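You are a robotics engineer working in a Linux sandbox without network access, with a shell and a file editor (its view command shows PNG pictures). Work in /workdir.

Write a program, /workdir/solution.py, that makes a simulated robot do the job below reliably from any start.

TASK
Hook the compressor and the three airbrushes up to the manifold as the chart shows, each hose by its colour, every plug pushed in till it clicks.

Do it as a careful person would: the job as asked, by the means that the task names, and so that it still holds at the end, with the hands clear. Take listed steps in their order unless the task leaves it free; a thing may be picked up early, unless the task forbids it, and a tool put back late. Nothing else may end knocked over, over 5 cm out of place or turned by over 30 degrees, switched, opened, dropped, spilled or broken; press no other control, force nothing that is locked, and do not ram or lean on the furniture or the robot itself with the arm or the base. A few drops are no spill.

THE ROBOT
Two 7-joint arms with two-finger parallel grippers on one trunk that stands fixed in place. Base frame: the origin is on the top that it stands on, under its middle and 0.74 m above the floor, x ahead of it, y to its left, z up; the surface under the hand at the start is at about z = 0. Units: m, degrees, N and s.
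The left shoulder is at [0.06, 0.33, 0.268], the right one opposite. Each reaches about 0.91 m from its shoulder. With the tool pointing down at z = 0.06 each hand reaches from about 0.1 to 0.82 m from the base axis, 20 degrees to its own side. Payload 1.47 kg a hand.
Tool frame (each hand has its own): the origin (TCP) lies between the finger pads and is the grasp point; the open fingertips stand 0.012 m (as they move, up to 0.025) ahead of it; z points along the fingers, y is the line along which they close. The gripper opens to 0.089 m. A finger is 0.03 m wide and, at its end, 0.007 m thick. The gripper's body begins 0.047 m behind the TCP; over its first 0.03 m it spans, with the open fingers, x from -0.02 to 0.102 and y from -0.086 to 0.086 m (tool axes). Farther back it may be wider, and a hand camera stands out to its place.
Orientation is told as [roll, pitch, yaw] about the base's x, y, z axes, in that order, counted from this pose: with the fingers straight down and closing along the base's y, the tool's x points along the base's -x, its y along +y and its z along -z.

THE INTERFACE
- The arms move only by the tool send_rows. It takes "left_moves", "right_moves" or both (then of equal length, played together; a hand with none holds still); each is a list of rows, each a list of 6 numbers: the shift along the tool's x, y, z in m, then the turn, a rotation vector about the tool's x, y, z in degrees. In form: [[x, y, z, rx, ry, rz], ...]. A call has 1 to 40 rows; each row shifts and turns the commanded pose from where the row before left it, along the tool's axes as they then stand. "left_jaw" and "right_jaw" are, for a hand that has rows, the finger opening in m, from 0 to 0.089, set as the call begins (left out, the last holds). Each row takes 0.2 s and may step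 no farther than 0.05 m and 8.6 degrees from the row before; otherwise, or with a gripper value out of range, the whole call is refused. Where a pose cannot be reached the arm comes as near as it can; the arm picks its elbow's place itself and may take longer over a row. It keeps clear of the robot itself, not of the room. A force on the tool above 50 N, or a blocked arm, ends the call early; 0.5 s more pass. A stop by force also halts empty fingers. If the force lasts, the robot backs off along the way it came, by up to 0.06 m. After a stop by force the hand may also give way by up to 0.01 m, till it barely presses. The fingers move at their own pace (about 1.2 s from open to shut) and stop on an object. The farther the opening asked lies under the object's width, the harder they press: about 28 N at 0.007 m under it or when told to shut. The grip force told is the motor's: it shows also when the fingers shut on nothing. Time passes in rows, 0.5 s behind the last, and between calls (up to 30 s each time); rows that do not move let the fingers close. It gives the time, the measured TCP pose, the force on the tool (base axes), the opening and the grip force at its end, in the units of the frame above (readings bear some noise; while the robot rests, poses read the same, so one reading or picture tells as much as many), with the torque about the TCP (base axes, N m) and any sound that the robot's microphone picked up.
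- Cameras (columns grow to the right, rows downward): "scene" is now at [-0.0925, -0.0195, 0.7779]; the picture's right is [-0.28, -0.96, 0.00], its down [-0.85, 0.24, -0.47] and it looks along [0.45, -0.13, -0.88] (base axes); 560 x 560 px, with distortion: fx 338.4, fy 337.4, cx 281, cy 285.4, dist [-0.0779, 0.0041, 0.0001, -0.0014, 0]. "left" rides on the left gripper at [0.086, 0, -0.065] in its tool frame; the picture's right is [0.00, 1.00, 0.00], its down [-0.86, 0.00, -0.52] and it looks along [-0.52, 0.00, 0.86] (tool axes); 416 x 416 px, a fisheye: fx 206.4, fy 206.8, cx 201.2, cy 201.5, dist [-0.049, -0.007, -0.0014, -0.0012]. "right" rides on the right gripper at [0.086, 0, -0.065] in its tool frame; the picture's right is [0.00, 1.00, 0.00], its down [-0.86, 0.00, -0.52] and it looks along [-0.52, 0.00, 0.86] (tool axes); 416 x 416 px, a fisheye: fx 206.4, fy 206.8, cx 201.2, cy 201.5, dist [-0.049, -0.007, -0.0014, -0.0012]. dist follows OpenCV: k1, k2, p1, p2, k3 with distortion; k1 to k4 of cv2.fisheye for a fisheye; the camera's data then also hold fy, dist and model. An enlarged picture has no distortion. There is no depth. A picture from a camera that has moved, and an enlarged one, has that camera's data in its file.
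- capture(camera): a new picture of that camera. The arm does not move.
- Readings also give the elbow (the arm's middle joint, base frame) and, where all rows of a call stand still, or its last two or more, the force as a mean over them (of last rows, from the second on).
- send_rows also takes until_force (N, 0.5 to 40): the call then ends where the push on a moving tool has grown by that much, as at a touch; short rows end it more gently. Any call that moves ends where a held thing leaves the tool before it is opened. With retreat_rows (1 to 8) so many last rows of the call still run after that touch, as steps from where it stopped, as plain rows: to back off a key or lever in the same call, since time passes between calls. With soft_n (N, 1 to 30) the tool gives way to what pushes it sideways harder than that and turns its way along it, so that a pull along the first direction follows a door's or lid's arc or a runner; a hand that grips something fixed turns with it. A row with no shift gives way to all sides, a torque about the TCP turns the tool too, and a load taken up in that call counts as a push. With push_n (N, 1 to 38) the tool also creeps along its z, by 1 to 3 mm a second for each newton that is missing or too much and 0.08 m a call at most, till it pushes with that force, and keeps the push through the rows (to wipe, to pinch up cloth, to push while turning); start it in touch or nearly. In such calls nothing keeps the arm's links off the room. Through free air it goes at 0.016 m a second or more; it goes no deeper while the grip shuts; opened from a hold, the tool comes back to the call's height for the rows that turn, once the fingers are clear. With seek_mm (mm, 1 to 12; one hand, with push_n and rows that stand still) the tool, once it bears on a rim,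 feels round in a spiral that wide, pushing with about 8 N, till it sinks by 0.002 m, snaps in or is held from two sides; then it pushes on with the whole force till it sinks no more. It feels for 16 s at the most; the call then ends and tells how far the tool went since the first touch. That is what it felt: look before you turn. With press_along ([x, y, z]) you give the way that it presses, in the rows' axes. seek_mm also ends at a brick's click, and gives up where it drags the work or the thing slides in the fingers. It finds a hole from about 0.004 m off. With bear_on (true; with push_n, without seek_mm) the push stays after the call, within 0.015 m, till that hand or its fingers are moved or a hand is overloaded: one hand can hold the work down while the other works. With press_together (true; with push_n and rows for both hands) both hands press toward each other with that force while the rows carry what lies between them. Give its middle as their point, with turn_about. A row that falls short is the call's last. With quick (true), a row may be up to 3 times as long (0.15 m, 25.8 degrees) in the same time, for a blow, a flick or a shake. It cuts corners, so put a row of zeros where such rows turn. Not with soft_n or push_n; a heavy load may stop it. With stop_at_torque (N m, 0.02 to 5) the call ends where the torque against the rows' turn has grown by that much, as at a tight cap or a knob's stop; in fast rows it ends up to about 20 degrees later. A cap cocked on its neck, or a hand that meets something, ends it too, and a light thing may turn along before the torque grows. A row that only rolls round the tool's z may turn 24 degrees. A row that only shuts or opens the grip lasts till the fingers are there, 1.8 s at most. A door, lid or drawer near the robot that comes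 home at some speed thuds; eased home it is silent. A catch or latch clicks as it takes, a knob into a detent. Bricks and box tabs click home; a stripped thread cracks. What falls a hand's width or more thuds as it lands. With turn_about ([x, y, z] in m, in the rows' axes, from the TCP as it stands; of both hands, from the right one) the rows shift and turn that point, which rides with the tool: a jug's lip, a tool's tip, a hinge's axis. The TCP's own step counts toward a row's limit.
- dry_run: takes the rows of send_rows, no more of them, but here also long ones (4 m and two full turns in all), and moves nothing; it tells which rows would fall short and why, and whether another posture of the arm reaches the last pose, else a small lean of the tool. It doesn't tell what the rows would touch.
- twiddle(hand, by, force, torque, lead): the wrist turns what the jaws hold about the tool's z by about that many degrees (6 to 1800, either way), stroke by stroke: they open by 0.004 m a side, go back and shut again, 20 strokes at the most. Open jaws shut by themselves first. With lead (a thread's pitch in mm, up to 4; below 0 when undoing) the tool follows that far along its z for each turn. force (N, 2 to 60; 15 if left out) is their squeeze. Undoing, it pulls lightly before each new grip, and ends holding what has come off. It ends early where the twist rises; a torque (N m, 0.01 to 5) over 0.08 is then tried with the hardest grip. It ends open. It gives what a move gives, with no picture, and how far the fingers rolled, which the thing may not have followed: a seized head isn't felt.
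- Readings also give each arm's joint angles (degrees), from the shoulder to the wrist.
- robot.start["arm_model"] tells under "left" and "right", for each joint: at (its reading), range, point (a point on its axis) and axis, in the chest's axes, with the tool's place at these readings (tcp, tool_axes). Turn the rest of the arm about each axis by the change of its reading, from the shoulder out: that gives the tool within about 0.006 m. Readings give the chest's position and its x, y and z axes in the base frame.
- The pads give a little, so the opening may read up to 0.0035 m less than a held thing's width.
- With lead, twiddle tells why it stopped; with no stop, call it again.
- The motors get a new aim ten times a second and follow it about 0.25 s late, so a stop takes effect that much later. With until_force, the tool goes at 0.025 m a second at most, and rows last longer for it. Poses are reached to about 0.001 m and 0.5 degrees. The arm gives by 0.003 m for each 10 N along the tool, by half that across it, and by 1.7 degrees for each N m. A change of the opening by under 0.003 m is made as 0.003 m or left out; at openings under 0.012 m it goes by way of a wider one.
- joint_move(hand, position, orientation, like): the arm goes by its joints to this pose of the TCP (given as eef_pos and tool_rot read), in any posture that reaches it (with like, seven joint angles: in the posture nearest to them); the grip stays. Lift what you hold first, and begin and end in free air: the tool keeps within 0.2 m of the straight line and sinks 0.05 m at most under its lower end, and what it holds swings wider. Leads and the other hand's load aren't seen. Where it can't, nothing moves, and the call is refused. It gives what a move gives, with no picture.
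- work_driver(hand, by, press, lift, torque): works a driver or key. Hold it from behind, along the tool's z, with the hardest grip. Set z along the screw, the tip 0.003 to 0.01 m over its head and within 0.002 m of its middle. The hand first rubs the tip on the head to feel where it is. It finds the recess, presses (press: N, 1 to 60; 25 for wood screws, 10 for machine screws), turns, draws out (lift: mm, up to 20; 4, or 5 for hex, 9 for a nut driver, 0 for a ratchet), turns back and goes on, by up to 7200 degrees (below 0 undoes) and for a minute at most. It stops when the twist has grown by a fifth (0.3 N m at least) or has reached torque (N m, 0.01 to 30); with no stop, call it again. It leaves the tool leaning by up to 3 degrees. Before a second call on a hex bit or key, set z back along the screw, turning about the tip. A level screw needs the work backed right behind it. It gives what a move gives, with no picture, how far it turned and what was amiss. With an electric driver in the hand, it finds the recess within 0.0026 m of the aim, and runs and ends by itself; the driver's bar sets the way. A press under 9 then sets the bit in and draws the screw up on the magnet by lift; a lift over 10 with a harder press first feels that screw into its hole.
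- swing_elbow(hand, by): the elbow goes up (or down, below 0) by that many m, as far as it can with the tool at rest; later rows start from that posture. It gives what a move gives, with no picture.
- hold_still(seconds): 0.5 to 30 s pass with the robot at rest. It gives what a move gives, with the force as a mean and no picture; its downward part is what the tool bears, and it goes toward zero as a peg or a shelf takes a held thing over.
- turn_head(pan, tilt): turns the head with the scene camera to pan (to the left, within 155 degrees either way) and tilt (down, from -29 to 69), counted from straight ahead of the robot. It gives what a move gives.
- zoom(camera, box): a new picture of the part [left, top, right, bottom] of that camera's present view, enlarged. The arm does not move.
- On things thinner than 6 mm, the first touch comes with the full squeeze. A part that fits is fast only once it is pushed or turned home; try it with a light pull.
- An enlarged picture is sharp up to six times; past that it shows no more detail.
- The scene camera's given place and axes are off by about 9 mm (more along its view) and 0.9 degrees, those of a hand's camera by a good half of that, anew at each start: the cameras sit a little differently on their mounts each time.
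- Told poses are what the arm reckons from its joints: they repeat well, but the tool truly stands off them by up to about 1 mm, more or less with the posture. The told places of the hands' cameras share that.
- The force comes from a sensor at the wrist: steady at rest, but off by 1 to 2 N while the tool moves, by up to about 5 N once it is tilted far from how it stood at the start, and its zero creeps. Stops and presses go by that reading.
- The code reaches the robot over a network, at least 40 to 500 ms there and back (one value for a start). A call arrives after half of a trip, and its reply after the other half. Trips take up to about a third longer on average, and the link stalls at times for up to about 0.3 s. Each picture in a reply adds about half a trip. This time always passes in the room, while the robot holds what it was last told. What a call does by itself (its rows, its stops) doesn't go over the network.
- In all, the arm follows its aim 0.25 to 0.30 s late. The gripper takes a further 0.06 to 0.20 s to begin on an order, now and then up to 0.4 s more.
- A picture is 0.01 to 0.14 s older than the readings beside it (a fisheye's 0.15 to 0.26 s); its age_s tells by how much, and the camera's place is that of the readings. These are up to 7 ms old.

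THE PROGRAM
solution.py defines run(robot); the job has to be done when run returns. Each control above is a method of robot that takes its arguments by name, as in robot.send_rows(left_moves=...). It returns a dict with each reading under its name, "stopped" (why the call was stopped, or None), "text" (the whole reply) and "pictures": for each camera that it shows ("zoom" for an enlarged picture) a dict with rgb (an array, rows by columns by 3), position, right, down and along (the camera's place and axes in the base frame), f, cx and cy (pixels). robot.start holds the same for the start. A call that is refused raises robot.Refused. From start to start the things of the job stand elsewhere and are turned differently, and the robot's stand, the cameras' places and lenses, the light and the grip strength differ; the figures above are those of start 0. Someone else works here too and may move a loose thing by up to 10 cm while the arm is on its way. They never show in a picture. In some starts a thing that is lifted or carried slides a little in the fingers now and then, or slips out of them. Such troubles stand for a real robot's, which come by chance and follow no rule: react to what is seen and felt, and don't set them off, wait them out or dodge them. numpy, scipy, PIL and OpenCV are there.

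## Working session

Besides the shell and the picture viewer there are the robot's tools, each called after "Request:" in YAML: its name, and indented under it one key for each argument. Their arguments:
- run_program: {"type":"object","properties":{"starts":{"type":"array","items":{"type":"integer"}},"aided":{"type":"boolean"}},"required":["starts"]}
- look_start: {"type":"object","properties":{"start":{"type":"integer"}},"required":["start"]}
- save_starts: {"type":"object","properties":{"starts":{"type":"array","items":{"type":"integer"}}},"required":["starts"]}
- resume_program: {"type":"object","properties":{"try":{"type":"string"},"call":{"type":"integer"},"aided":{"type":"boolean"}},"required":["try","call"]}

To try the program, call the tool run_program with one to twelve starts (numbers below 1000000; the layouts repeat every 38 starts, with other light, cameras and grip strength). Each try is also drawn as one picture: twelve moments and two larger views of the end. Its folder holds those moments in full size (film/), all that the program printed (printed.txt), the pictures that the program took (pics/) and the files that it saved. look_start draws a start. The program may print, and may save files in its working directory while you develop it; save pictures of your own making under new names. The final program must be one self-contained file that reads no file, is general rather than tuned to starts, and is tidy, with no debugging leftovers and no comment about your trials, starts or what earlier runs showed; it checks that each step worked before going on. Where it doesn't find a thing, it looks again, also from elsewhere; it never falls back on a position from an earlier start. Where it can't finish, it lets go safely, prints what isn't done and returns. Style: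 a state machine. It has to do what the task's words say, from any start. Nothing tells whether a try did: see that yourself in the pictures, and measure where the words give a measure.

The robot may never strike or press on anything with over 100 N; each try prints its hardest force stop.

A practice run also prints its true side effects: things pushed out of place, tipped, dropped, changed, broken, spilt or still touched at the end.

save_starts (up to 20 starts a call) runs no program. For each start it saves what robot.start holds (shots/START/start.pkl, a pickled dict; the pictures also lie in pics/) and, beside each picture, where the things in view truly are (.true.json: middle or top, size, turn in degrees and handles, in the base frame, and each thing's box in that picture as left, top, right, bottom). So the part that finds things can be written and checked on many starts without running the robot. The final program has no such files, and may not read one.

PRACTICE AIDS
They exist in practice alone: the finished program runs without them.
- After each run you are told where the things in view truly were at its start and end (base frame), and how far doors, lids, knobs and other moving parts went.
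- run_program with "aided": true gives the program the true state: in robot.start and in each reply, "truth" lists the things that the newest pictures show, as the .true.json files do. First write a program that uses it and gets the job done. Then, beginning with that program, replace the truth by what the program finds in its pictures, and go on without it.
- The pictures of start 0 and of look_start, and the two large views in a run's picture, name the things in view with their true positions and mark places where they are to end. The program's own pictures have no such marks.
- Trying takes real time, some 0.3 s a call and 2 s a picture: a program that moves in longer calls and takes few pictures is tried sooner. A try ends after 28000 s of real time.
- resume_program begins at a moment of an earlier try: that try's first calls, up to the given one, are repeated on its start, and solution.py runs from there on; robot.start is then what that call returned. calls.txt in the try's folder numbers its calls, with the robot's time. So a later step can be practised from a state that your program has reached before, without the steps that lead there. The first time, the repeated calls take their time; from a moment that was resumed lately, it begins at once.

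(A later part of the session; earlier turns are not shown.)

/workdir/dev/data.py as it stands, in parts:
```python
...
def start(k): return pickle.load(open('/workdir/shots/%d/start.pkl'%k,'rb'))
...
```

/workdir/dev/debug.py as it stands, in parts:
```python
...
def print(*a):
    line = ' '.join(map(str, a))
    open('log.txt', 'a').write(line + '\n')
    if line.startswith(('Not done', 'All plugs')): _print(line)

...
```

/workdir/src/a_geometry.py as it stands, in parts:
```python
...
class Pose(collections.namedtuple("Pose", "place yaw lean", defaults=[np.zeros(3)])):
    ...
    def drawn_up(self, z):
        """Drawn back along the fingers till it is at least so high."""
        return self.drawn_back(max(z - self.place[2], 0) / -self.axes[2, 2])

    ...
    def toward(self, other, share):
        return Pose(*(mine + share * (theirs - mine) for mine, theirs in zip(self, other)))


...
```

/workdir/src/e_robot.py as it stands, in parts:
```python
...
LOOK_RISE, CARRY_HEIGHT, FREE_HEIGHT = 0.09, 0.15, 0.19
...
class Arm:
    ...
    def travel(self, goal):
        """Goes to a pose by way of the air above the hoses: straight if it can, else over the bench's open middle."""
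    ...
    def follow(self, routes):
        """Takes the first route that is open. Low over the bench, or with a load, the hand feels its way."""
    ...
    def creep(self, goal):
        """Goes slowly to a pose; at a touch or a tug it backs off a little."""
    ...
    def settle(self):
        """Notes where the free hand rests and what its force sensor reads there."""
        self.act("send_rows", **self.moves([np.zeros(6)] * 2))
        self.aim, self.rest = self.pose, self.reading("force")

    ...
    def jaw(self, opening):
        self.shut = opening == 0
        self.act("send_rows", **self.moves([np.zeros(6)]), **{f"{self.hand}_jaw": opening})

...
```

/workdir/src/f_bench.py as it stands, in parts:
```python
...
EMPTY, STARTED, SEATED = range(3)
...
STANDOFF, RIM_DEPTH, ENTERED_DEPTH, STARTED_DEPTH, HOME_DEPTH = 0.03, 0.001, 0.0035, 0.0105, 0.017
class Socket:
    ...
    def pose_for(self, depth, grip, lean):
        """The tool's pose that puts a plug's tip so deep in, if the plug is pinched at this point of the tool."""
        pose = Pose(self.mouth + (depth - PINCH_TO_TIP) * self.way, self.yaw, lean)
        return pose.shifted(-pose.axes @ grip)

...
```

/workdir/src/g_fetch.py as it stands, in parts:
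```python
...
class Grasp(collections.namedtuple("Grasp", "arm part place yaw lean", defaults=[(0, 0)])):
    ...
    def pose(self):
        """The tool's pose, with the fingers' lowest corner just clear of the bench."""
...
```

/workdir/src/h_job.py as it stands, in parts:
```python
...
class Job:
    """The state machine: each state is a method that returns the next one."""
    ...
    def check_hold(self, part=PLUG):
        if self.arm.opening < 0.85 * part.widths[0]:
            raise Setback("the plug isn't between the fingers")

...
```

View /workdir/runs/032_start7/film.png

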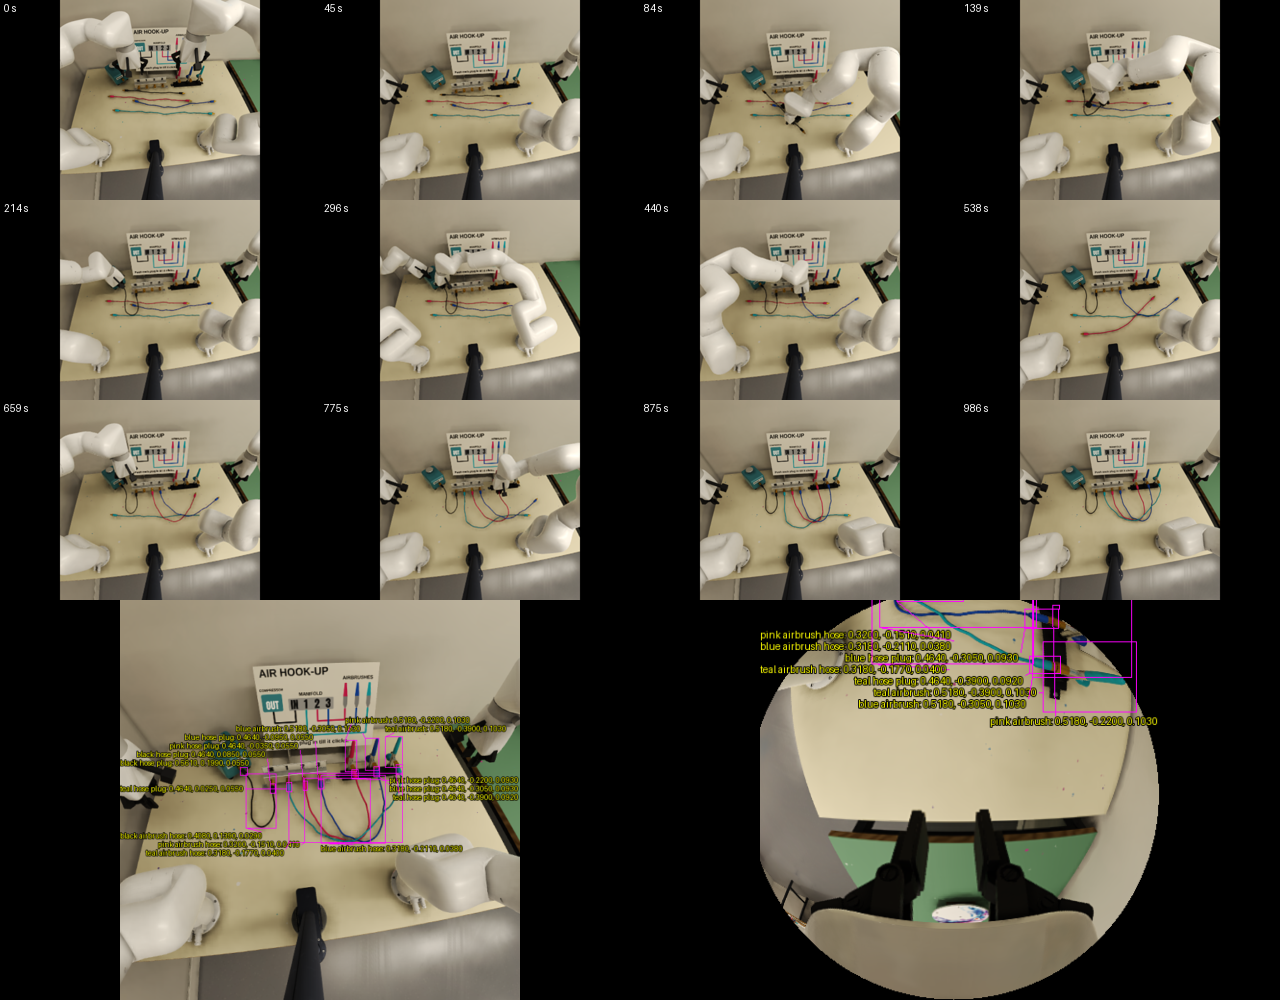

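```bash
cd /workdir && cat build.sh && cat > dev/chaos.py <<'EOF'

SETBACK_LIMIT, MOVE_LIMIT = 40, 30
_C = {}
_init = Job.__init__
def _chaos_init(self, robot):
    global DEBUG_LATCH
    _init(self, robot)
    seed = int(abs(robot.start['left_eef_pos'][0] * 1e4) + abs(robot.start['right_eef_pos'][1] * 1e4))
    _C.update(rng=np.random.default_rng(seed), drops=0, popped=False)
    DEBUG_LATCH = CHAOS_LATCH
Job.__init__ = _chaos_init

def _drop(job, where):
    _C['drops'] += 1
    print('  CHAOS drop', where, job.socket.name, job.arm.pose.place.round(2))
    job.arm.jaw(0.03); job.arm.settle(); job.arm.jaw(0)

def carry(self):
    r = _C['rng'].random()
    goal = self.pose_for(-1.5 * STANDOFF).drawn_up(CARRY_HEIGHT)
    if r < CHAOS_DROP / 3 and _C['drops'] < 5:
        self.arm.travel(self.arm.pose.drawn_up(CARRY_HEIGHT).toward(goal, 0.5)); _drop(self, 'midway'); self.check_hold()
    self.arm.travel(goal)
    if r < 2 * CHAOS_DROP / 3 and _C['drops'] < 5: _drop(self, 'over')
    self.check_hold()
    self.arm.follow([[self.pose_for(-STANDOFF)]])
    if r < CHAOS_DROP and _C['drops'] < 5: _drop(self, 'standoff')
    elif _C['rng'].random() < CHAOS_SLIDE:
        by = np.array([_C['rng'].uniform(-.005, .005), 0, -_C['rng'].uniform(.002, .005)])
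        print('  CHAOS slide', by.round(4)); self.grip = self.grip + by
        self.arm.creep(self.pose_for(-STANDOFF))
    return self.aim
Job.carry = carry

_check = Job.check_sockets
def _chaos_check(self):
    if CHAOS_POP and not _C['popped'] and all(s.state == SEATED for s in self.bench.sockets):
        _C['popped'] = True; self.rig.heard.append('pop'); print('  CHAOS pop')
    _check(self)
Job.check_sockets = _chaos_check
EOF
(cat dev/debug.py; echo "CHAOS_LATCH, CHAOS_DROP, CHAOS_SLIDE, CHAOS_POP = 17, 0, 0.7, True"; cat dev/chaos.py) > dev/_c.py && ./build.sh dev/_c.py
```

```text
#!/bin/bash
cd /workdir; cat src/[a-z]_*.py "$@" > solution.py; python3 -m py_compile solution.py
```

Request:
run_program:
  starts: [12,13]
  aided: true

```text
start 12: the program ran to its end; ended at 4225 s after 2334 calls; force stops 3, the hardest at 52 N; side effects: none; picture: runs/033_start12/film.png
truly, at the start (base frame, m): black airbrush hose middle [0.33, 0.125, 0.004]; black hose plug middle [0.314, 0.348, 0.007], turned 4.0 degrees; black hose plug middle [0.346, -0.097, 0.007], turned 4.0 degrees; pink airbrush hose middle [0.279, 0.04, 0.004]; pink hose plug middle [0.273, 0.338, 0.007], turned 1.0 degrees; pink hose plug middle [0.287, -0.258, 0.007], turned 1.0 degrees; blue airbrush hose middle [0.241, -0.134, 0.004]; blue hose plug middle [0.217, 0.163, 0.007], turned 5.0 degrees; blue hose plug middle [0.266, -0.431, 0.007], turned 5.0 degrees; teal airbrush hose middle [0.166, -0.134, 0.003]; teal hose plug middle [0.151, 0.209, 0.007], turned 2.0 degrees; teal hose plug middle [0.181, -0.476, 0.007], turned 2.0 degrees; pink airbrush middle [0.418, -0.17, 0.103], turned -90.0 degrees; hook-up chart middle [0.564, -0.158, 0.188], turned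 -93.0 degrees; blue airbrush middle [0.418, -0.255, 0.103], turned -90.0 degrees; teal airbrush middle [0.418, -0.34, 0.103], turned -90.0 degrees
truly, at the end (base frame, m): black airbrush hose middle [0.283, 0.172, 0.03]; black hose plug middle [0.422, 0.229, 0.055], turned 118.0 degrees; black hose plug middle [0.364, 0.135, 0.055], turned 90.0 degrees; pink airbrush hose middle [0.205, -0.132, 0.022]; pink hose plug middle [0.364, 0.015, 0.055], turned -87.0 degrees; pink hose plug middle [0.319, -0.223, 0.009], turned 74.0 degrees; blue airbrush hose middle [0.222, -0.158, 0.03]; blue hose plug middle [0.364, -0.045, 0.055], turned -88.0 degrees; blue hose plug middle [0.363, -0.255, 0.092], turned 96.0 degrees; teal airbrush hose middle [0.223, -0.137, 0.03]; teal hose plug middle [0.364, 0.075, 0.055], turned -87.0 degrees; teal hose plug middle [0.364, -0.34, 0.093], turned -166.0 degrees; blue airbrush middle [0.418, -0.255, 0.103], turned -90.0 degrees; pink airbrush middle [0.418, -0.17, 0.103], turned -90.0 degrees; teal airbrush middle [0.418, -0.34, 0.103], turned -90.0 degrees; hook-up chart middle [0.564, -0.158, 0.188], turned -93.0 degrees
Not done: no plug has clicked into pink airbrush

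start 13: the program ran to its end; ended at 1035 s after 619 calls; force stops 0; side effects: none; picture: runs/033_start13/film.png
truly, at the start (base frame, m): black airbrush hose middle [0.415, -0.03, 0.004]; black hose plug middle [0.401, 0.193, 0.007], turned 4.0 degrees; black hose plug middle [0.43, -0.253, 0.007], turned 4.0 degrees; pink airbrush hose middle [0.351, -0.187, 0.005]; pink hose plug middle [0.173, 0.032, 0.007], turned 59.0 degrees; pink hose plug middle [0.413, -0.468, 0.007], turned 3.0 degrees; blue airbrush hose middle [0.394, -0.04, 0.008]; blue hose plug middle [0.345, 0.251, 0.008], turned 3.0 degrees; blue hose plug middle [0.366, -0.324, 0.008], turned -30.0 degrees; teal airbrush hose middle [0.325, -0.004, 0.003]; teal hose plug middle [0.389, 0.331, 0.007], turned -3.0 degrees; teal hose plug middle [0.257, -0.338, 0.007], turned -12.0 degrees; pink airbrush middle [0.518, -0.22, 0.103], turned -90.0 degrees; blue airbrush middle [0.518, -0.305, 0.103], turned -90.0 degrees; bench compressor middle [0.628, 0.178, 0.061], turned -72.0 degrees; teal airbrush middle [0.518, -0.39, 0.103], turned -90.0 degrees
truly, at the end (base frame, m): black airbrush hose middle [0.332, 0.191, 0.024]; black hose plug middle [0.382, 0.362, 0.008], turned -40.0 degrees; black hose plug middle [0.464, 0.085, 0.055], turned -91.0 degrees; pink airbrush hose middle [0.346, -0.225, 0.014]; pink hose plug middle [0.464, -0.035, 0.054], turned -85.0 degrees; pink hose plug middle [0.43, -0.484, 0.007], turned 29.0 degrees; blue airbrush hose middle [0.316, -0.257, 0.016]; blue hose plug middle [0.464, -0.095, 0.055], turned 92.0 degrees; blue hose plug middle [0.405, -0.488, 0.008], turned -131.0 degrees; teal airbrush hose middle [0.207, -0.251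, 0.006]; teal hose plug middle [0.169, 0.072, 0.007], turned 163.0 degrees; teal hose plug middle [0.293, -0.576, 0.007], turned 1.0 degrees; teal airbrush middle [0.518, -0.39, 0.103], turned -90.0 degrees; blue airbrush middle [0.518, -0.305, 0.103], turned -90.0 degrees; pink airbrush middle [0.518, -0.22, 0.103], turned -90.0 degrees
Not done: no plug has clicked into port 1, pink airbrush, blue airbrush, teal airbrush, compressor
```

```bash
cd /workdir && grep -v "drift\|relaxed" runs/033_start13/log.txt | cut -c1-210 | uniq -c | head -90
```

```text
      1   fetch manifold IN [ 0.429 -0.251] -88: left hose l0.31 lean(0, 0) at [0.41  0.057] 88 to [0.215 0.102] 19 h0.10 -> [ 0.234 -0.074] -46 c0.36 t42
      1   fetch manifold IN [ 0.347 -0.081] -13: left hose l0.25 lean(0, 0) at [0.185 0.073] 86 to [0.215 0.073] 30 h0.10 -> [ 0.209 -0.067] -39 c0.21 t103
      1   fetch manifold IN [ 0.315 -0.038] -7: left hose l0.14 lean(0, 0) at [ 0.182 -0.01 ] 164 to [0.212 0.065] 75 h0.10 -> [ 0.183 -0.067] -87 c0.21 t156
      1   fetch manifold IN [ 0.27  -0.042] -61: left hose l0.09 lean(0, 0) at [0.237 0.039] 111 to [0.282 0.129] 71 h0.10 -> [0.253 0.046] -109 c0.12 t214
      1   CHAOS slide [-0.0041  0.     -0.0034]
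      1     fit -10.2 -1.0 -0.0 | 3.1 -0.3 s0.53 hole -4.0 1.0 l0.78 lean [0. 0. 0.] right TRUE -3.3 1.1 -3.8 t0
      1     push -3.6/17,3,-5 [] grip 27.7 14.8
      1     push 5.5/6,1,-3 8.8/9,1,-2 10.1/14,2,-3 10.6/15,1,-3 [] grip 28.2 14.8
      1     push 10.7/16,1,-2 [] grip 27.9 14.8
      1   regrip manifold IN True [0. 0. 0.] 0.03 0.04603331093115776
      1     push 10.8/9,2,-2 11.0/18,4,-4 11.2/25,5,-5 15.2/27,3,-3 ['snap'] grip 28.1 10.4
      1 manifold IN: the black plug is in
      1   fetch port 3 [0.371 0.255] 93: left hose l0.23 lean(0, 0) at [0.381 0.025] 96 to [ 0.261 -0.125] 121 h0.10 -> [0.249 0.079] 64 c0.43 t403
      1   CHAOS slide [ 0.0045  0.     -0.0027]
      1     fit 2.2 0.4 -0.0 | -1.1 -0.7 s0.63 hole -2.6 -0.7 l0.74 lean [0. 0. 0.] left TRUE 6.1 1.1 -2.9 t0
      1     push -2.4/14,-3,-4 -2.3/16,-3,-4 [] grip 27.7 14.8
      1     push 1.8/9,-4,-5 2.0/16,-6,-8 [] grip 27.5 14.8
      1     push 4.3/5,-2,0 8.3/8,-3,-0 9.3/14,-5,-3 9.5/14,-2,-1 9.5/14,-1,-1 9.7/15,0,1 [] grip 27.8 14.8
      1     push 10.2/19,-2,-2 [] grip 27.4 14.8
      1   regrip port 3 True [0. 0. 0.] 0.03 0.044705292350212616
      1     push 10.4/9,-2,-2 10.5/17,-4,-4 10.6/25,-5,-5 11.1/32,-5,-5 15.7/33,-4,-4 ['snap'] grip 27.9 12.4
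      1 port 3: the blue plug is in
      1   CHAOS slide [-0.0048  0.     -0.0034]
      1     fit -8.6 0.5 -0.0 | -1.3 -0.3 s0.63 hole -2.9 -0.5 l0.74 lean [0. 0. 0.] left TRUE -3.5 1.1 -3.8 t0
      1     push -3.0/16,-3,-4 [] grip 27.9 14.8
      1     push 1.5/13,-5,-6 1.5/16,-6,-7 [] grip 27.0 14.8
      1     push 1.0/12,-3,-2 1.0/17,-3,-4 [] grip 27.7 14.8
      1     push 1.1/12,-2,-2 1.0/17,-3,-4 [] grip 27.6 14.8
      1     push 0.9/11,-2,-2 1.1/16,-2,-4 [] grip 28.3 14.8
      1     push 2.3/9,-1,-5 2.5/17,-3,-7 [] grip 27.6 14.8
      1     push 1.1/10,-1,-2 1.1/15,-2,-3 [] grip 28.2 14.8
      1     push 4.6/5,0,2 8.8/8,-1,-1 10.4/15,-3,-4 [] grip 27.9 14.8
      1     push 10.5/15,-1,-1 10.7/17,-2,-2 [] grip 27.6 14.8
      1   regrip port 2 True [0. 0. 0.] 0.03 0.021676092483589038
      1     push 10.8/8,-1,-3 11.0/17,-5,-5 11.0/26,-5,-5 15.5/27,-3,-5 ['snap'] grip 27.8 12.1
      1 port 2: the pink plug is in
      1   fetch port 1 [0.39 0.33] 87: left hose l0.26 lean(0, 0) at [0.342 0.074] 70 to [ 0.162 -0.181] 121 h0.10 -> [0.171 0.046] 60 c0.49 t809
      1    [creep 863] at [ 0.162 -0.181  0.071] for [ 0.162 -0.181  0.19 ] force [-0.1  0.2 -0.5] width 0.0301
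      1 inspect: the left arm falls short
      1    [creep 868] at [ 0.162 -0.181  0.071] for [ 0.162 -0.181  0.19 ] force [-0.1  0.2 -0.5] width 0.0301
      1 inspect: the left arm falls short
      1    [creep 872] at [ 0.162 -0.181  0.071] for [ 0.162 -0.181  0.19 ] force [-0.2  0.2 -0.4] width 0.0301
      1 inspect: the left arm falls short
      1    [creep 876] at [ 0.162 -0.181  0.071] for [ 0.162 -0.181  0.19 ] force [-0.2  0.2 -0.6] width 0.0301
      1 inspect: the left arm falls short
      1    [creep 880] at [ 0.162 -0.181  0.071] for [ 0.162 -0.181  0.19 ] force [-0.2  0.2 -0.4] width 0.0301
      1 inspect: the left arm falls short
      1    [creep 884] at [ 0.162 -0.181  0.071] for [ 0.162 -0.181  0.19 ] force [-0.3  0.2 -0.6] width 0.0301
      1 inspect: the left arm falls short
      1    [creep 889] at [ 0.162 -0.181  0.071] for [ 0.162 -0.181  0.19 ] force [-0.2  0.2 -0.4] width 0.0301
      1 inspect: the left arm falls short
      1    [creep 893] at [ 0.162 -0.181  0.071] for [ 0.162 -0.181  0.19 ] force [-0.2  0.2 -0.5] width 0.0301
      1 inspect: the left arm falls short
      1    [creep 897] at [ 0.162 -0.181  0.071] for [ 0.162 -0.181  0.19 ] force [-0.1  0.3 -0.4] width 0.0301
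      1 inspect: the left arm falls short
      1    [creep 901] at [ 0.162 -0.181  0.071] for [ 0.162 -0.181  0.19 ] force [-0.2  0.2 -0.4] width 0.0301
      1 inspect: the left arm falls short
      1    [creep 906] at [ 0.162 -0.181  0.071] for [ 0.162 -0.181  0.19 ] force [-0.2  0.2 -0.4] width 0.0301
      1 inspect: the left arm falls short
      1    [creep 910] at [ 0.162 -0.181  0.071] for [ 0.162 -0.181  0.19 ] force [-0.2  0.3 -0.4] width 0.0301
      1 inspect: the left arm falls short
      1    [creep 914] at [ 0.162 -0.181  0.071] for [ 0.162 -0.181  0.19 ] force [-0.2  0.1 -0.5] width 0.0301
      1 inspect: the left arm falls short
      1    [creep 918] at [ 0.162 -0.181  0.071] for [ 0.162 -0.181  0.19 ] force [-0.2  0.3 -0.4] width 0.0301
      1 inspect: the left arm falls short
      1    [creep 922] at [ 0.162 -0.181  0.071] for [ 0.162 -0.181  0.19 ] force [-0.2  0.3 -0.5] width 0.0301
      1 inspect: the left arm falls short
      1    [creep 926] at [ 0.162 -0.181  0.071] for [ 0.162 -0.181  0.19 ] force [-0.1  0.1 -0.5] width 0.0301
      1 inspect: the left arm falls short
      1    [creep 931] at [ 0.162 -0.181  0.071] for [ 0.162 -0.181  0.19 ] force [-0.2  0.2 -0.4] width 0.0301
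      1 inspect: the left arm falls short
      1    [creep 935] at [ 0.162 -0.181  0.071] for [ 0.162 -0.181  0.19 ] force [-0.1  0.2 -0.5] width 0.0301
      1 inspect: the left arm falls short
      1    [creep 939] at [ 0.162 -0.181  0.071] for [ 0.162 -0.181  0.19 ] force [-0.2  0.2 -0.5] width 0.0301
      1 inspect: the left arm falls short
      1    [creep 943] at [ 0.162 -0.181  0.071] for [ 0.162 -0.181  0.19 ] force [-0.2  0.3 -0.5] width 0.0301
      1 inspect: the left arm falls short
      1    [creep 948] at [ 0.162 -0.181  0.071] for [ 0.162 -0.181  0.19 ] force [-0.1  0.2 -0.5] width 0.0301
      1 inspect: the left arm falls short
      1    [creep 952] at [ 0.162 -0.181  0.071] for [ 0.162 -0.181  0.19 ] force [-0.1  0.3 -0.4] width 0.0301
      1 inspect: the left arm falls short
      1    [creep 956] at [ 0.162 -0.181  0.071] for [ 0.162 -0.181  0.19 ] force [-0.2  0.3 -0.4] width 0.0301
      1 inspect: the left arm falls short
      1    [creep 960] at [ 0.162 -0.181  0.071] for [ 0.162 -0.181  0.19 ] force [-0.1  0.3 -0.4] width 0.0301
      1 inspect: the left arm falls short
      1    [creep 964] at [ 0.162 -0.181  0.071] for [ 0.162 -0.181  0.19 ] force [-0.1  0.3 -0.4] width 0.0301
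      1 inspect: the left arm falls short
      1    [creep 968] at [ 0.162 -0.181  0.071] for [ 0.162 -0.181  0.19 ] force [-0.1  0.3 -0.4] width 0.0301
      1 inspect: the left arm falls short
      1    [creep 973] at [ 0.162 -0.181  0.071] for [ 0.162 -0.181  0.19 ] force [-0.1  0.3 -0.5] width 0.0301
```

```bash
cd /workdir && grep -v "^    " runs/033_start12/log.txt | cut -c1-170 | uniq -c | head -170
```

```text
      1 pick: the fingers don't get down to the bench 0.0124
      1   fetch manifold IN [ 0.348 -0.095] -87: left hose l0.20 lean(0, 0) at [0.331 0.103] 94 to [0.316 0.178] 89 h0.10 -> [ 0.33 -0.02] -78 c0.40 t88
      1   fetch manifold IN [ 0.332 -0.022] -86: left plug l0.01 lean(-15, 0) at [ 0.331 -0.011] 94 to [ 0.34  -0.101] 92 h0.11 -> [ 0.346 -0.109] -88 c0.27 t144
      1   fetch manifold IN [ 0.348 -0.11 ] -88: left hose l0.15 lean(0, 0) at [0.338 0.041] 97 to [0.248 0.131] 67 h0.10 -> [ 0.206 -0.011] -80 c0.43 t206
      1   fetch manifold IN [ 0.241 -0.022] -91: left hose l0.14 lean(0, 0) at [0.247 0.113] 73 to [0.322 0.158] 81 h0.10 -> [0.298 0.024] -116 c0.25 t269
      1   regrip manifold IN True [0. 0. 0.] 0.03 0.04560883204667666
      1    [send_rows 446] stopped in row 3 (right hand): the force on the tool passed its limit at 50 N (the readings are from after the ['heard: snap']
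      1 press_home: the right arm was stopped: stopped in row 3 (right hand): the force on the tool passed its limit at 50 N (the readings are from after the stop); the commanded
      1   regrip manifold IN True [0. 0. 0.] 0.03 0.04560883204667666
      1 manifold IN: the black plug is in
      1   CHAOS slide [ 0.0048  0.     -0.0032]
      1 compressor: the plug has come out
      1   fetch port 3 [0.219 0.161] 98: left hose l0.06 lean(0, 0) at [0.225 0.106] 92 to [0.225 0.016] 95 h0.10 -> [0.22  0.072] 95 c0.13 t663
      1   CHAOS slide [-0.0011  0.     -0.0028]
      1   regrip port 3 True [0. 0. 0.] 0.03 0.04482934987571106
      1 port 3: the blue plug is in
      1   fetch port 2 [0.276 0.339] 90: left hose l0.23 lean(0, 0) at [0.275 0.109] 90 to [ 0.305 -0.011] 85 h0.10 -> [0.296 0.219] 100 c0.92 t867
      1   CHAOS slide [-0.0024  0.     -0.0047]
      1    [send_rows 996]  ['heard: thud']
      1 compressor: the plug has come out
      1   fetch port 2 [0.272 0.218] 102: left hose l0.12 lean(0, -15) at [0.297 0.101] 102 to [ 0.237 -0.033] 98 h0.10 -> [0.22  0.085] 98 c0.28 t1008
      1   CHAOS slide [-0.0028  0.     -0.0024]
      1   regrip port 2 True [0. 0. 0.] 0.03 0.02198739806384499
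      1 port 2: the pink plug is in
      1   fetch port 1 [0.154 0.209] 92: left plug l0.01 lean(0, -18) at [0.154 0.198] 92 to [0.184 0.081] 90 h0.10 -> [0.184 0.086] 90 c0.15 t1205
      1   CHAOS slide [ 0.0014  0.     -0.0042]
      1   regrip port 1 True [0. 0. 0.] 0.03 0.02169794420856165
      1 port 1: the teal plug is in
      1   fetch compressor [0.421 0.257] -8: left hose l0.23 lean(0, -28) at [0.212 0.216] 71 to [0.212 0.17 ] 86 h0.10 -> [0.33  0.298] 4 c0.24 t1395
      1 fetch: there is no room for the fingers
      1   fetch compressor [0.421 0.257] -8: left hose l0.23 lean(0, -28) at [0.212 0.217] 72 to [0.212 0.171] 87 h0.10 -> [0.329 0.299] 4 c0.40 t1429
      1 fetch: there is no room for the fingers
      1   fetch compressor [0.421 0.257] -8: left hose l0.23 lean(0, -28) at [0.212 0.216] 71 to [0.211 0.17 ] 87 h0.10 -> [0.329 0.299] 4 c0.61 t1463
      1   fetch compressor [0.189 0.388] 79: left plug l0.01 lean(12, 25) at [0.187 0.377] 79 to [0.326 0.389] 67 h0.11 -> [0.325 0.399] 67 c0.25 t1522
      1   regrip compressor False [-7. -4.  0.] 0.03 0.014678127119116797
      1   hold 90 [-30.  -0.  -0.] 0.02587671990964635
      1 compressor: the black plug is in
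      1   regrip pink airbrush True [ -8. -10.   0.] 0.03 0.057793931691148916
      1 press_home: the plug doesn't click
      1   regrip pink airbrush True [ -8. -10.   0.] 0.03 0.05768691558354675
      1 press_home: the plug doesn't click
      1   regrip pink airbrush True [ -8. -10.   0.] 0.03 0.05794858419917898
      1 press_home: the plug doesn't click
      1   CHAOS slide [-0.0017  0.     -0.0031]
      1   regrip pink airbrush True [-15. -10.   0.] 0.03 0.057209595373544586
      1 press_home: the plug doesn't click
      1   CHAOS slide [-0.003   0.     -0.0046]
      1   regrip pink airbrush True [-15. -20.   0.] 0.03 0.05613570013360035
      1    [send_rows 2443] stopped in row 3 (right hand): the force on the tool passed its limit at 51 N (the readings are from after the []
      1 press_home: the right arm was stopped: stopped in row 3 (right hand): the force on the tool passed its limit at 51 N (the readings are from after the stop); the commanded
      1   regrip pink airbrush True [0. 0. 0.] 0.03 0.039768708129624235
      1    [send_rows 2491] stopped in row 3 (right hand): the force on the tool passed its limit at 52 N (the readings are from after the []
      1 press_home: the right arm was stopped: stopped in row 3 (right hand): the force on the tool passed its limit at 52 N (the readings are from after the stop); the commanded
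      1   fetch blue airbrush [ 0.255 -0.468] -55: right plug l0.01 lean(-15, 0) at [ 0.249 -0.459] -55 to [ 0.33  -0.503] -81 h0.11 -> [ 0.326 -0.512] -81 c0.13 t2509
      1   regrip blue airbrush True [-22. -10.   0.] 0.03 0.019296908379053082
      1 press_home: the plug doesn't click
      1   regrip blue airbrush True [0. 0. 0.] 0.03 0.03923990319317692
      1 blue airbrush: the blue plug is in
      1   fetch teal airbrush [ 0.186 -0.477] -74: right plug l0.01 lean(0, 18) at [ 0.183 -0.467] -74 to [ 0.288 -0.464] -85 h0.10 -> [ 0.289 -0.475] -85 c0.11 t2815
      1   CHAOS slide [-0.0029  0.     -0.0026]
      1   regrip teal airbrush True [0. 0. 0.] 0.03 0.03892638036450626
      1 press_home: the plug doesn't click
      1   CHAOS slide [-0.0003  0.     -0.0029]
      1   regrip teal airbrush True [0. 0. 0.] 0.03 0.03869728380502182
      1 teal airbrush: the teal plug is in
      1   regrip pink airbrush True [ -8. -10.   0.] 0.03 0.04914667937812845
      1 press_home: the plug doesn't click
      1   CHAOS slide [-0.0016  0.     -0.0032]
      1   regrip pink airbrush True [0. 0. 0.] 0.03 0.03930168473025073
      1 press_home: the plug doesn't click
      1   regrip pink airbrush True [ 8. -0.  0.] 0.03 0.03525678859068202
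      1 press_home: the plug doesn't click
      1   CHAOS slide [ 0.0041  0.     -0.0028]
      1 insert: the plug doesn't find the hole
      1   fetch pink airbrush [ 0.306 -0.165] 30: right hose l0.06 lean(0, 0) at [ 0.258 -0.195] -145 to [ 0.213 -0.135] -223 h0.10 -> [ 0.254 -0.173] -43 c0.25 t3605
      1    [send_rows 3660]  ['heard: thud']
      1 pick: the left arm finds no way
      1   fetch pink airbrush [ 0.263 -0.219] -2: right hose l0.25 lean(0, -15) at [ 0.083 -0.155] -108 to [ 0.188 -0.141] -86 h0.10 -> [ 0.268 -0.155] 55 c0.34 t3849
      1   CHAOS slide [-0.0004  0.     -0.0046]
      1 aim: the plug can't be made out
      1   fetch pink airbrush [ 0.314 -0.22 ] 16: right plug l0.01 lean(0, 0) at [ 0.303 -0.223] 16 to [ 0.318 -0.448] -82 h0.10 -> [ 0.319 -0.456] -82 c0.36 t3984
      1    [send_rows 4022] stopped in row 6 (right hand): the force on the tool changed by as much as was asked; the commanded pose now l []
      1    [creep 4023] at [ 0.306 -0.245  0.102] for [ 0.311 -0.345  0.101] force [-1.7 -0.2 -1. ] width 0.0148
      1 fetch: the right hand was held up on its way, or lost its load
      1   fetch pink airbrush [ 0.327 -0.219] 18: left plug l0.01 lean(-15, 0) at [ 0.316 -0.223] 18 to [ 0.275 -0.158] -40 h0.11 -> [ 0.277 -0.168] -40 c0.67 t4056
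      1 fetch: there is no room for the fingers
      1   fetch pink airbrush [ 0.327 -0.219] 18: left hose l0.17 lean(0, -15) at [ 0.167 -0.26 ] 162 to [ 0.121 -0.049] 140 h0.10 -> [ 0.244 -0.164] -50 c0.74 t4093
      1 fetch: the fingers didn't close on what they should 0.0013
      1    [creep 4136] at [ 0.172 -0.248  0.098] for [ 0.196 -0.247  0.19 ] force [-1.5 -0.8 -0.3] width 0.0299
      1 inspect: the left arm falls short
      1    [creep 4140] at [ 0.172 -0.248  0.098] for [ 0.196 -0.247  0.19 ] force [-1.5 -0.9 -0.4] width 0.0299
      1 inspect: the left arm falls short
      1    [creep 4145] at [ 0.172 -0.248  0.098] for [ 0.196 -0.247  0.19 ] force [-1.8 -0.8 -0.1] width 0.0299
      1 inspect: the left arm falls short
      1    [creep 4150] at [ 0.172 -0.248  0.098] for [ 0.196 -0.247  0.19 ] force [-1.7 -0.9 -0.4] width 0.0299
      1 inspect: the left arm falls short
      1    [creep 4154] at [ 0.172 -0.248  0.098] for [ 0.196 -0.247  0.19 ] force [-1.6 -0.9 -0.3] width 0.0299
      1 inspect: the left arm falls short
      1    [creep 4158] at [ 0.172 -0.248  0.098] for [ 0.196 -0.247  0.19 ] force [-1.6 -0.7 -0.4] width 0.0299
      1 inspect: the left arm falls short
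      1    [creep 4163] at [ 0.172 -0.248  0.098] for [ 0.196 -0.247  0.19 ] force [-1.9 -1.  -0.6] width 0.0299
      1 inspect: the left arm falls short
      1    [creep 4168] at [ 0.172 -0.248  0.098] for [ 0.196 -0.247  0.19 ] force [-1.9 -0.9 -0.5] width 0.0299
      1 inspect: the left arm falls short
      1    [creep 4172] at [ 0.172 -0.248  0.098] for [ 0.196 -0.247  0.19 ] force [-1.9 -0.7 -0.5] width 0.0299
      1 inspect: the left arm falls short
      1    [creep 4177] at [ 0.172 -0.248  0.098] for [ 0.196 -0.247  0.19 ] force [-1.6 -1.  -0.6] width 0.0299
      1 inspect: the left arm falls short
      1    [creep 4181] at [ 0.172 -0.248  0.098] for [ 0.196 -0.247  0.19 ] force [-1.9 -0.8 -0.8] width 0.0299
      1 inspect: the left arm falls short
      1    [creep 4186] at [ 0.172 -0.248  0.098] for [ 0.196 -0.247  0.19 ] force [-1.7 -0.7 -0.6] width 0.0299
      1 inspect: the left arm falls short
      1    [creep 4190] at [ 0.172 -0.248  0.098] for [ 0.196 -0.247  0.19 ] force [-1.8 -0.8 -0.4] width 0.0299
      1 inspect: the left arm falls short
      1    [creep 4195] at [ 0.172 -0.248  0.098] for [ 0.196 -0.247  0.19 ] force [-1.7 -0.7 -0.7] width 0.0299
      1 inspect: the left arm falls short
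      1    [creep 4199] at [ 0.172 -0.248  0.098] for [ 0.196 -0.247  0.19 ] force [-1.9 -0.7 -0.5] width 0.0299
      1 inspect: the left arm falls short
      1    [creep 4204] at [ 0.172 -0.248  0.098] for [ 0.196 -0.247  0.19 ] force [-2.  -1.  -0.6] width 0.0299
      1 inspect: the left arm falls short
      1    [creep 4208] at [ 0.172 -0.248  0.098] for [ 0.196 -0.247  0.19 ] force [-2.1 -0.8 -0.6] width 0.0299
      1 inspect: the left arm falls short
      1    [creep 4213] at [ 0.172 -0.248  0.098] for [ 0.196 -0.247  0.19 ] force [-1.8 -0.7 -0.6] width 0.0299
      1 inspect: the left arm falls short
      1    [creep 4217] at [ 0.172 -0.248  0.098] for [ 0.196 -0.247  0.19 ] force [-1.7 -1.2 -0.4] width 0.0299
      1 inspect: the left arm falls short
      1    [creep 4225] at [ 0.172 -0.248  0.098] for [ 0.196 -0.247  0.19 ] force [-2.  -1.1 -0.3] width 0.0299
      1 Not done: no plug has clicked into pink airbrush
```

```bash
cd /workdir && grep -v "drift" runs/033_start12/log.txt | cut -c1-230 > /tmp/l.txt; sed -n '6,34p' /tmp/l.txt; echo ...; grep -n "regrip pink" /tmp/l.txt | head -1; awk '/compressor: the black plug is in/{f=1} f' /tmp/l.txt | grep -v "fetch\|relaxed" | head -60
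```

```text
    fit 0.0 0.4 -0.0 | -1.4 1.7 s0.77 hole -4.0 0.3 l0.74 lean [0. 0. 0.] right TRUE 1.0 -0.2 -0.1 t0
    push 3.6/7,3,-4 7.9/9,2,-3 8.3/15,2,-3 [] grip 28.1 14.8
    push 8.3/16,2,-2 [] grip 28.1 14.8
    relaxed [-2.  0.  0.]
  regrip manifold IN True [0. 0. 0.] 0.03 0.04560883204667666
   [send_rows 446] stopped in row 3 (right hand): the force on the tool passed its limit at 50 N (the readings are from after the ['heard: snap']
press_home: the right arm was stopped: stopped in row 3 (right hand): the force on the tool passed its limit at 50 N (the readings are from after the stop); the commanded pose is now the measured one
  regrip manifold IN True [0. 0. 0.] 0.03 0.04560883204667666
    push 10.6/8,3,-3 10.9/13,1,-3 11.1/22,5,-4 11.3/28,3,-3 11.4/36,4,-3 11.8/42,4,-4 11.8/42,1,-1 11.9/44,1,-1 [] grip 27.4 4.7
    push 10.3/-1,1,-0 9.3/-4,-1,0 8.8/-7,-1,0 8.3/-9,-1,0 7.9/-11,-1,0 [] grip 28.0 4.7
manifold IN: the black plug is in
    relaxed [2. 0. 1.]
  CHAOS slide [ 0.0048  0.     -0.0032]
    fit -0.2 -0.8 -0.0 | 0.2 -0.2 s0.57 hole -4.8 0.6 l0.77 lean [0. 0. 0.] left TRUE 3.5 0.3 -2.8 t0
    push [] grip 27.9 14.8
    push 8.7/0,-0,0 10.8/8,1,-1 10.8/20,0,-5 [] grip 28.3 14.8
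    push [] grip 28.3 14.8
    relaxed [-2. -0.  0.]
compressor: the plug has come out
  fetch port 3 [0.219 0.161] 98: left hose l0.06 lean(0, 0) at [0.225 0.106] 92 to [0.225 0.016] 95 h0.10 -> [0.22  0.072] 95 c0.13 t663
  CHAOS slide [-0.0011  0.     -0.0028]
    fit -5.4 0.4 -0.0 | -1.3 0.6 s0.60 hole -2.7 -0.9 l0.72 lean [0. 0. 0.] left TRUE -0.9 0.3 -3.4 t0
    push -3.7/15,-1,-4 [] grip 28.0 14.8
    push 2.8/9,-3,-4 6.0/10,-2,-3 8.7/10,-0,-1 9.7/15,-2,-3 [] grip 28.5 14.8
    push 10.0/16,-0,-2 [] grip 28.3 14.8
    relaxed [ 0. -1. -0.]
  regrip port 3 True [0. 0. 0.] 0.03 0.04482934987571106
    push 10.1/11,-4,-4 10.3/20,-2,-3 11.3/27,-2,-3 11.8/35,-4,-5 15.5/39,-4,-5 ['snap'] grip 27.8 13.5
port 3: the blue plug is in
...
87:  regrip pink airbrush True [ -8. -10.   0.] 0.03 0.057793931691148916
compressor: the black plug is in
    fit -0.3 -0.2 -0.2 | -0.6 -0.3 s0.83 hole -2.7 0.9 l0.74 lean [0. 0. 0.] right TRUE 0.1 0.1 -0.5 t0
    push 5.3/7,0,-1 9.3/11,-0,-2 10.0/16,0,-4 [] grip 28.2 14.8
    push [] grip 28.2 14.8
  regrip pink airbrush True [ -8. -10.   0.] 0.03 0.057793931691148916
    push 10.8/16,-1,-2 10.9/30,-1,-5 11.2/46,-3,-9 [] grip 28.0 13.3
    push 8.4/-0,0,-1 5.8/-0,0,-0 [] grip 26.9 4.4
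press_home: the plug doesn't click
    fit -2.1 0.2 -0.2 | 0.8 -0.9 s0.83 hole 0.1 -0.3 l0.74 lean [0. 0. 0.] right TRUE -2.0 0.4 -0.8 t0
    push 5.3/7,-1,-3 8.9/12,-2,-3 9.5/15,-1,-3 [] grip 28.1 14.8
    push 9.8/17,-1,-4 [] grip 27.9 14.8
  regrip pink airbrush True [ -8. -10.   0.] 0.03 0.05768691558354675
    push 10.6/16,-1,-2 11.0/29,-2,-5 11.2/45,-2,-7 [] grip 27.7 12.7
    push 8.5/1,-0,-1 5.9/2,1,0 [] grip 26.6 4.4
press_home: the plug doesn't click
    fit -1.1 0.1 -0.2 | 0.3 -1.1 s0.80 hole -0.3 0.3 l0.74 lean [0. 0. 0.] right TRUE -0.3 -0.6 -0.1 t0
    push 5.0/7,1,-3 9.0/10,-1,-3 10.3/17,-2,-4 [] grip 28.1 14.8
    push [] grip 28.1 14.8
  regrip pink airbrush True [ -8. -10.   0.] 0.03 0.05794858419917898
    push 10.7/16,-1,-2 10.9/29,-2,-5 11.2/44,-2,-8 [] grip 28.1 12.7
    push 8.4/1,-0,0 5.8/1,-0,0 [] grip 27.1 4.4
press_home: the plug doesn't click
  CHAOS slide [-0.0017  0.     -0.0031]
    fit -7.0 0.8 -0.0 | -0.5 -1.1 s0.70 hole 0.7 -0.1 l0.72 lean [0. 0. 0.] right TRUE -2.2 0.1 -3.8 t0
    push -3.3/17,-2,-5 [] grip 27.5 14.8
    push 4.7/8,-2,-1 8.6/10,-1,-3 9.3/18,-1,-6 [] grip 27.6 14.8
    push [] grip 27.6 14.8
  regrip pink airbrush True [-15. -10.   0.] 0.03 0.057209595373544586
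    push 10.6/17,-1,-1 11.3/30,-0,-4 11.6/46,-3,-7 [] grip 28.0 14.0
    push 6.8/5,-1,0 [] grip 28.0 8.8
press_home: the plug doesn't click
  CHAOS slide [-0.003   0.     -0.0046]
    fit -10.3 1.1 -0.0 | -1.8 -0.1 s0.63 hole -0.8 0.1 l0.72 lean [-8.  0.  0.] right TRUE -3.7 -1.0 -4.2 t0
    push [] grip 27.5 14.8
    push 4.7/8,-1,-2 8.4/9,-1,-2 10.2/19,-1,-6 [] grip 27.8 14.8
    push [] grip 27.8 14.8
  regrip pink airbrush True [-15. -20.   0.] 0.03 0.05613570013360035
   [send_rows 2443] stopped in row 3 (right hand): the force on the tool passed its limit at 51 N (the readings are from after the []
press_home: the right arm was stopped: stopped in row 3 (right hand): the force on the tool passed its limit at 51 N (the readings are from after the stop); the commanded pose is now the measured one
  regrip pink airbrush True [0. 0. 0.] 0.03 0.039768708129624235
   [send_rows 2491] stopped in row 3 (right hand): the force on the tool passed its limit at 52 N (the readings are from after the []
press_home: the right arm was stopped: stopped in row 3 (right hand): the force on the tool passed its limit at 52 N (the readings are from after the stop); the commanded pose is now the measured one
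    fit 0.9 -0.0 -0.1 | -0.3 -0.4 s0.70 hole -1.9 -0.1 l0.74 lean [-8.  0.  0.] right TRUE 0.9 -0.5 -0.7 t0
    push 5.3/6,1,-2 9.2/12,-1,-4 9.9/15,-0,-4 [] grip 27.8 14.8
    push 10.2/17,-1,-3 [] grip 27.7 14.8
  regrip blue airbrush True [-22. -10.   0.] 0.03 0.019296908379053082
    push 10.4/17,-1,-4 10.6/29,-2,-5 11.0/44,-4,-7 [] grip 27.8 13.5
    push 6.4/5,-0,0 [] grip 27.8 8.3
press_home: the plug doesn't click
    fit -1.2 0.2 -0.0 | -0.5 1.0 s0.77 hole -0.3 -0.2 l0.74 lean [-8.  0.  0.] right TRUE -0.9 0.4 0.4 t0
    push 5.5/8,-2,-3 8.9/10,-1,-3 9.9/17,-0,-4 [] grip 27.7 15.1
    push [] grip 27.7 15.1
  regrip blue airbrush True [0. 0. 0.] 0.03 0.03923990319317692
    push 10.7/15,0,-4 11.0/24,-1,-4 11.2/38,-2,-10 11.6/42,-2,-9 12.4/38,-1,-3 12.8/40,0,-7 16.8/37,-2,-3 ['snap'] grip 27.9 13.3
blue airbrush: the blue plug is in
  CHAOS slide [-0.0029  0.     -0.0026]
    fit -4.8 -0.1 -0.0 | -0.0 -0.8 s0.60 hole -2.3 -0.8 l0.74 lean [15. -0.  0.] right TRUE -2.9 0.5 -2.5 t2
    push 6.3/6,3,-3 7.9/15,3,-5 [] grip 27.5 14.8
    push 8.4/16,2,-4 [] grip 28.1 14.8
  regrip teal airbrush True [0. 0. 0.] 0.03 0.03892638036450626
```

```bash
cd /workdir && grep -n "" runs/033_start13/calls.txt | awk -F'[ :]+' '$0 ~ / 8[45][0-9]/ || $0 ~ / 86[0-9]/' | cut -c1-260 | head -20; head -3 runs/033_start13/calls.txt | cut -c1-200
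```

```text
448:448 844.0 s send_rows
449:449 850.4 s send_rows
450:450 854.2 s send_rows
451:451 855.8 s send_rows
452:452 857.2 s send_rows
453:453 859.8 s send_rows
454:454 860.9 s send_rows
455:455 862.3 s send_rows
456:456 863.4 s send_rows
457:457 864.4 s send_rows
458:458 865.5 s send_rows
459:459 866.5 s send_rows
460:460 867.7 s send_rows
461:461 868.7 s send_rows
462:462 869.7 s send_rows
1 1.7 s send_rows
2 3.5 s joint_move
3 5.1 s joint_move
```

```bash
cd /workdir && awk '/fetch port 2 \[0.276/{f=1} f' /tmp/l.txt | head -9; awk '/fetch compressor \[0.189/{f=1} f' /tmp/l.txt | head -9; echo; grep -ho "grip [0-9.]* 14.[89]" runs/0[23]*/log.txt | awk '{print int($2)}' | sort -n | uniq -c; for r in runs/03*; do echo -n "$r "; grep "snap" $r/log.txt | grep -o "push.*\['snap" | awk '{m=0; for(i=2;i<NF;i++){split($i,a,"[/,]"); if(a[2]>m)m=a[2]}; printf "%d ", m}'; echo; done; cat dev/handpics.py dev/pics.py
```

```text
  fetch port 2 [0.276 0.339] 90: left hose l0.23 lean(0, 0) at [0.275 0.109] 90 to [ 0.305 -0.011] 85 h0.10 -> [0.296 0.219] 100 c0.92 t867
  CHAOS slide [-0.0024  0.     -0.0047]
    fit -10.0 -0.3 0.9 | -0.6 -7.0 s0.57 hole -4.9 0.4 l0.74 lean [0. 0. 0.] left TRUE -5.2 0.5 -3.8 t-4
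    fit -0.2 0.0 0.0 | -0.0 -0.9 s0.70 hole -0.8 0.2 l0.75 lean [-0. -7.  0.] left TRUE 5.8 0.4 -4.0 t3
    push [] grip 27.4 14.8
    push 6.5/5,0,-2 6.6/18,-1,-7 [] grip 28.0 14.8
    push [] grip 28.0 14.8
    relaxed [-1. -0.  1.]
   [send_rows 996]  ['heard: thud']
  fetch compressor [0.189 0.388] 79: left plug l0.01 lean(12, 25) at [0.187 0.377] 79 to [0.326 0.389] 67 h0.11 -> [0.325 0.399] 67 c0.25 t1522
    fit 0.5 0.0 -0.1 | 0.4 -0.7 s0.73 hole -4.7 0.5 l0.78 lean [-8. -0.  0.] left TRUE 0.6 0.8 0.4 t-1
    push 5.2/8,-2,-4 8.7/10,-1,-2 9.6/16,-0,-3 [] grip 27.9 14.8
    push 9.8/17,0,-3 [] grip 27.9 14.8
    relaxed [-1. -1. -1.]
  regrip compressor False [-7. -4.  0.] 0.03 0.014678127119116797
  hold 90 [-30.  -0.  -0.] 0.02587671990964635
    push 10.2/14,5,-4 11.5/24,7,-7 15.7/25,4,-3 ['snap'] grip 27.6 14.8
compressor: the black plug is in

    199 27
    144 28
runs/030_start10 22 21 24 20 25 26 27 28 
runs/030_start15 23 24 22 25 18 17 28 30 
runs/030_start16 24 15 21 24 23 26 16 28 
runs/030_start17 15 24 23 22 22 26 16 18 
runs/030_start18 24 23 21 23 23 17 17 31 
runs/030_start8 29 22 23 24 15 27 28 
runs/031_start10 23 19 24 22 24 25 27 28 
runs/031_start15 15 17 24 21 24 15 27 27 
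runs/031_start16 23 23 21 18 23 28 26 20 
runs/031_start8 28 22 21 16 25 15 23 28 
runs/032_start0 26 19 23 28 23 27 26 19 
runs/032_start1 23 18 21 17 18 29 16 30 
runs/032_start11 23 24 27 27 25 20 18 18 
runs/032_start3 21 22 24 23 20 25 27 19 
runs/032_start5 18 26 23 25 32 17 17 29 
runs/032_start7 15 16 22 23 24 26 17 25 
runs/033_start12 39 24 37 25 42 39 
runs/033_start13 27 33 27 
# hand zooms of a run between picture numbers: python3 dev/handpics.py run first last
import sys, json
sys.path.insert(0,'dev'); from data import *; from util import *
ims=[];labs=[]
for spec in sys.argv[1:]:
    run,a,b=spec.split(':'); d='runs/%s/pics/'%run
    for f in sorted((f for f in os.listdir(d) if f.endswith('zoom.json')),key=lambda f:int(f.split('_')[0])):
        n=int(f.split('_')[0]); j=json.load(open(d+f))
        if int(a)<=n<=int(b) and j['position'][2]<.25:
            ims.append(cv2.imread(d+f.replace('json','png'))); labs.append('%s %d (%.2f %.2f)'%(run[9:],n,*j['position'][:2]))
print(len(ims)); sheet(ims[:18],'v/a.png',cols=6,size=270,labels=labs,bgr=True)
# python3 dev/pics.py cols size run:n,n,n-m ...
import sys, json
sys.path.insert(0,'dev'); from data import *; from util import *
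ims=[];labs=[]
for spec in sys.argv[3:]:
    run,ns=spec.split(':'); want=set()
    for p in ns.split(','):
        a=p.split('-'); want|=set(range(int(a[0]),int(a[-1])+1))
    d='runs/%s/pics/'%run
    for f in sorted((f for f in os.listdir(d) if f.endswith('.json') and 'true' not in f),key=lambda f:int(f.split('_')[0])):
        n=int(f.split('_')[0])
        if n in want: ims.append(cv2.imread(d+f.replace('json','png'))); labs.append('%s %s'%(run[9:],f[:-5]))
print(len(ims)); sheet(ims,'v/a.png',cols=int(sys.argv[1]),size=int(sys.argv[2]),labels=labs,bgr=True)
```

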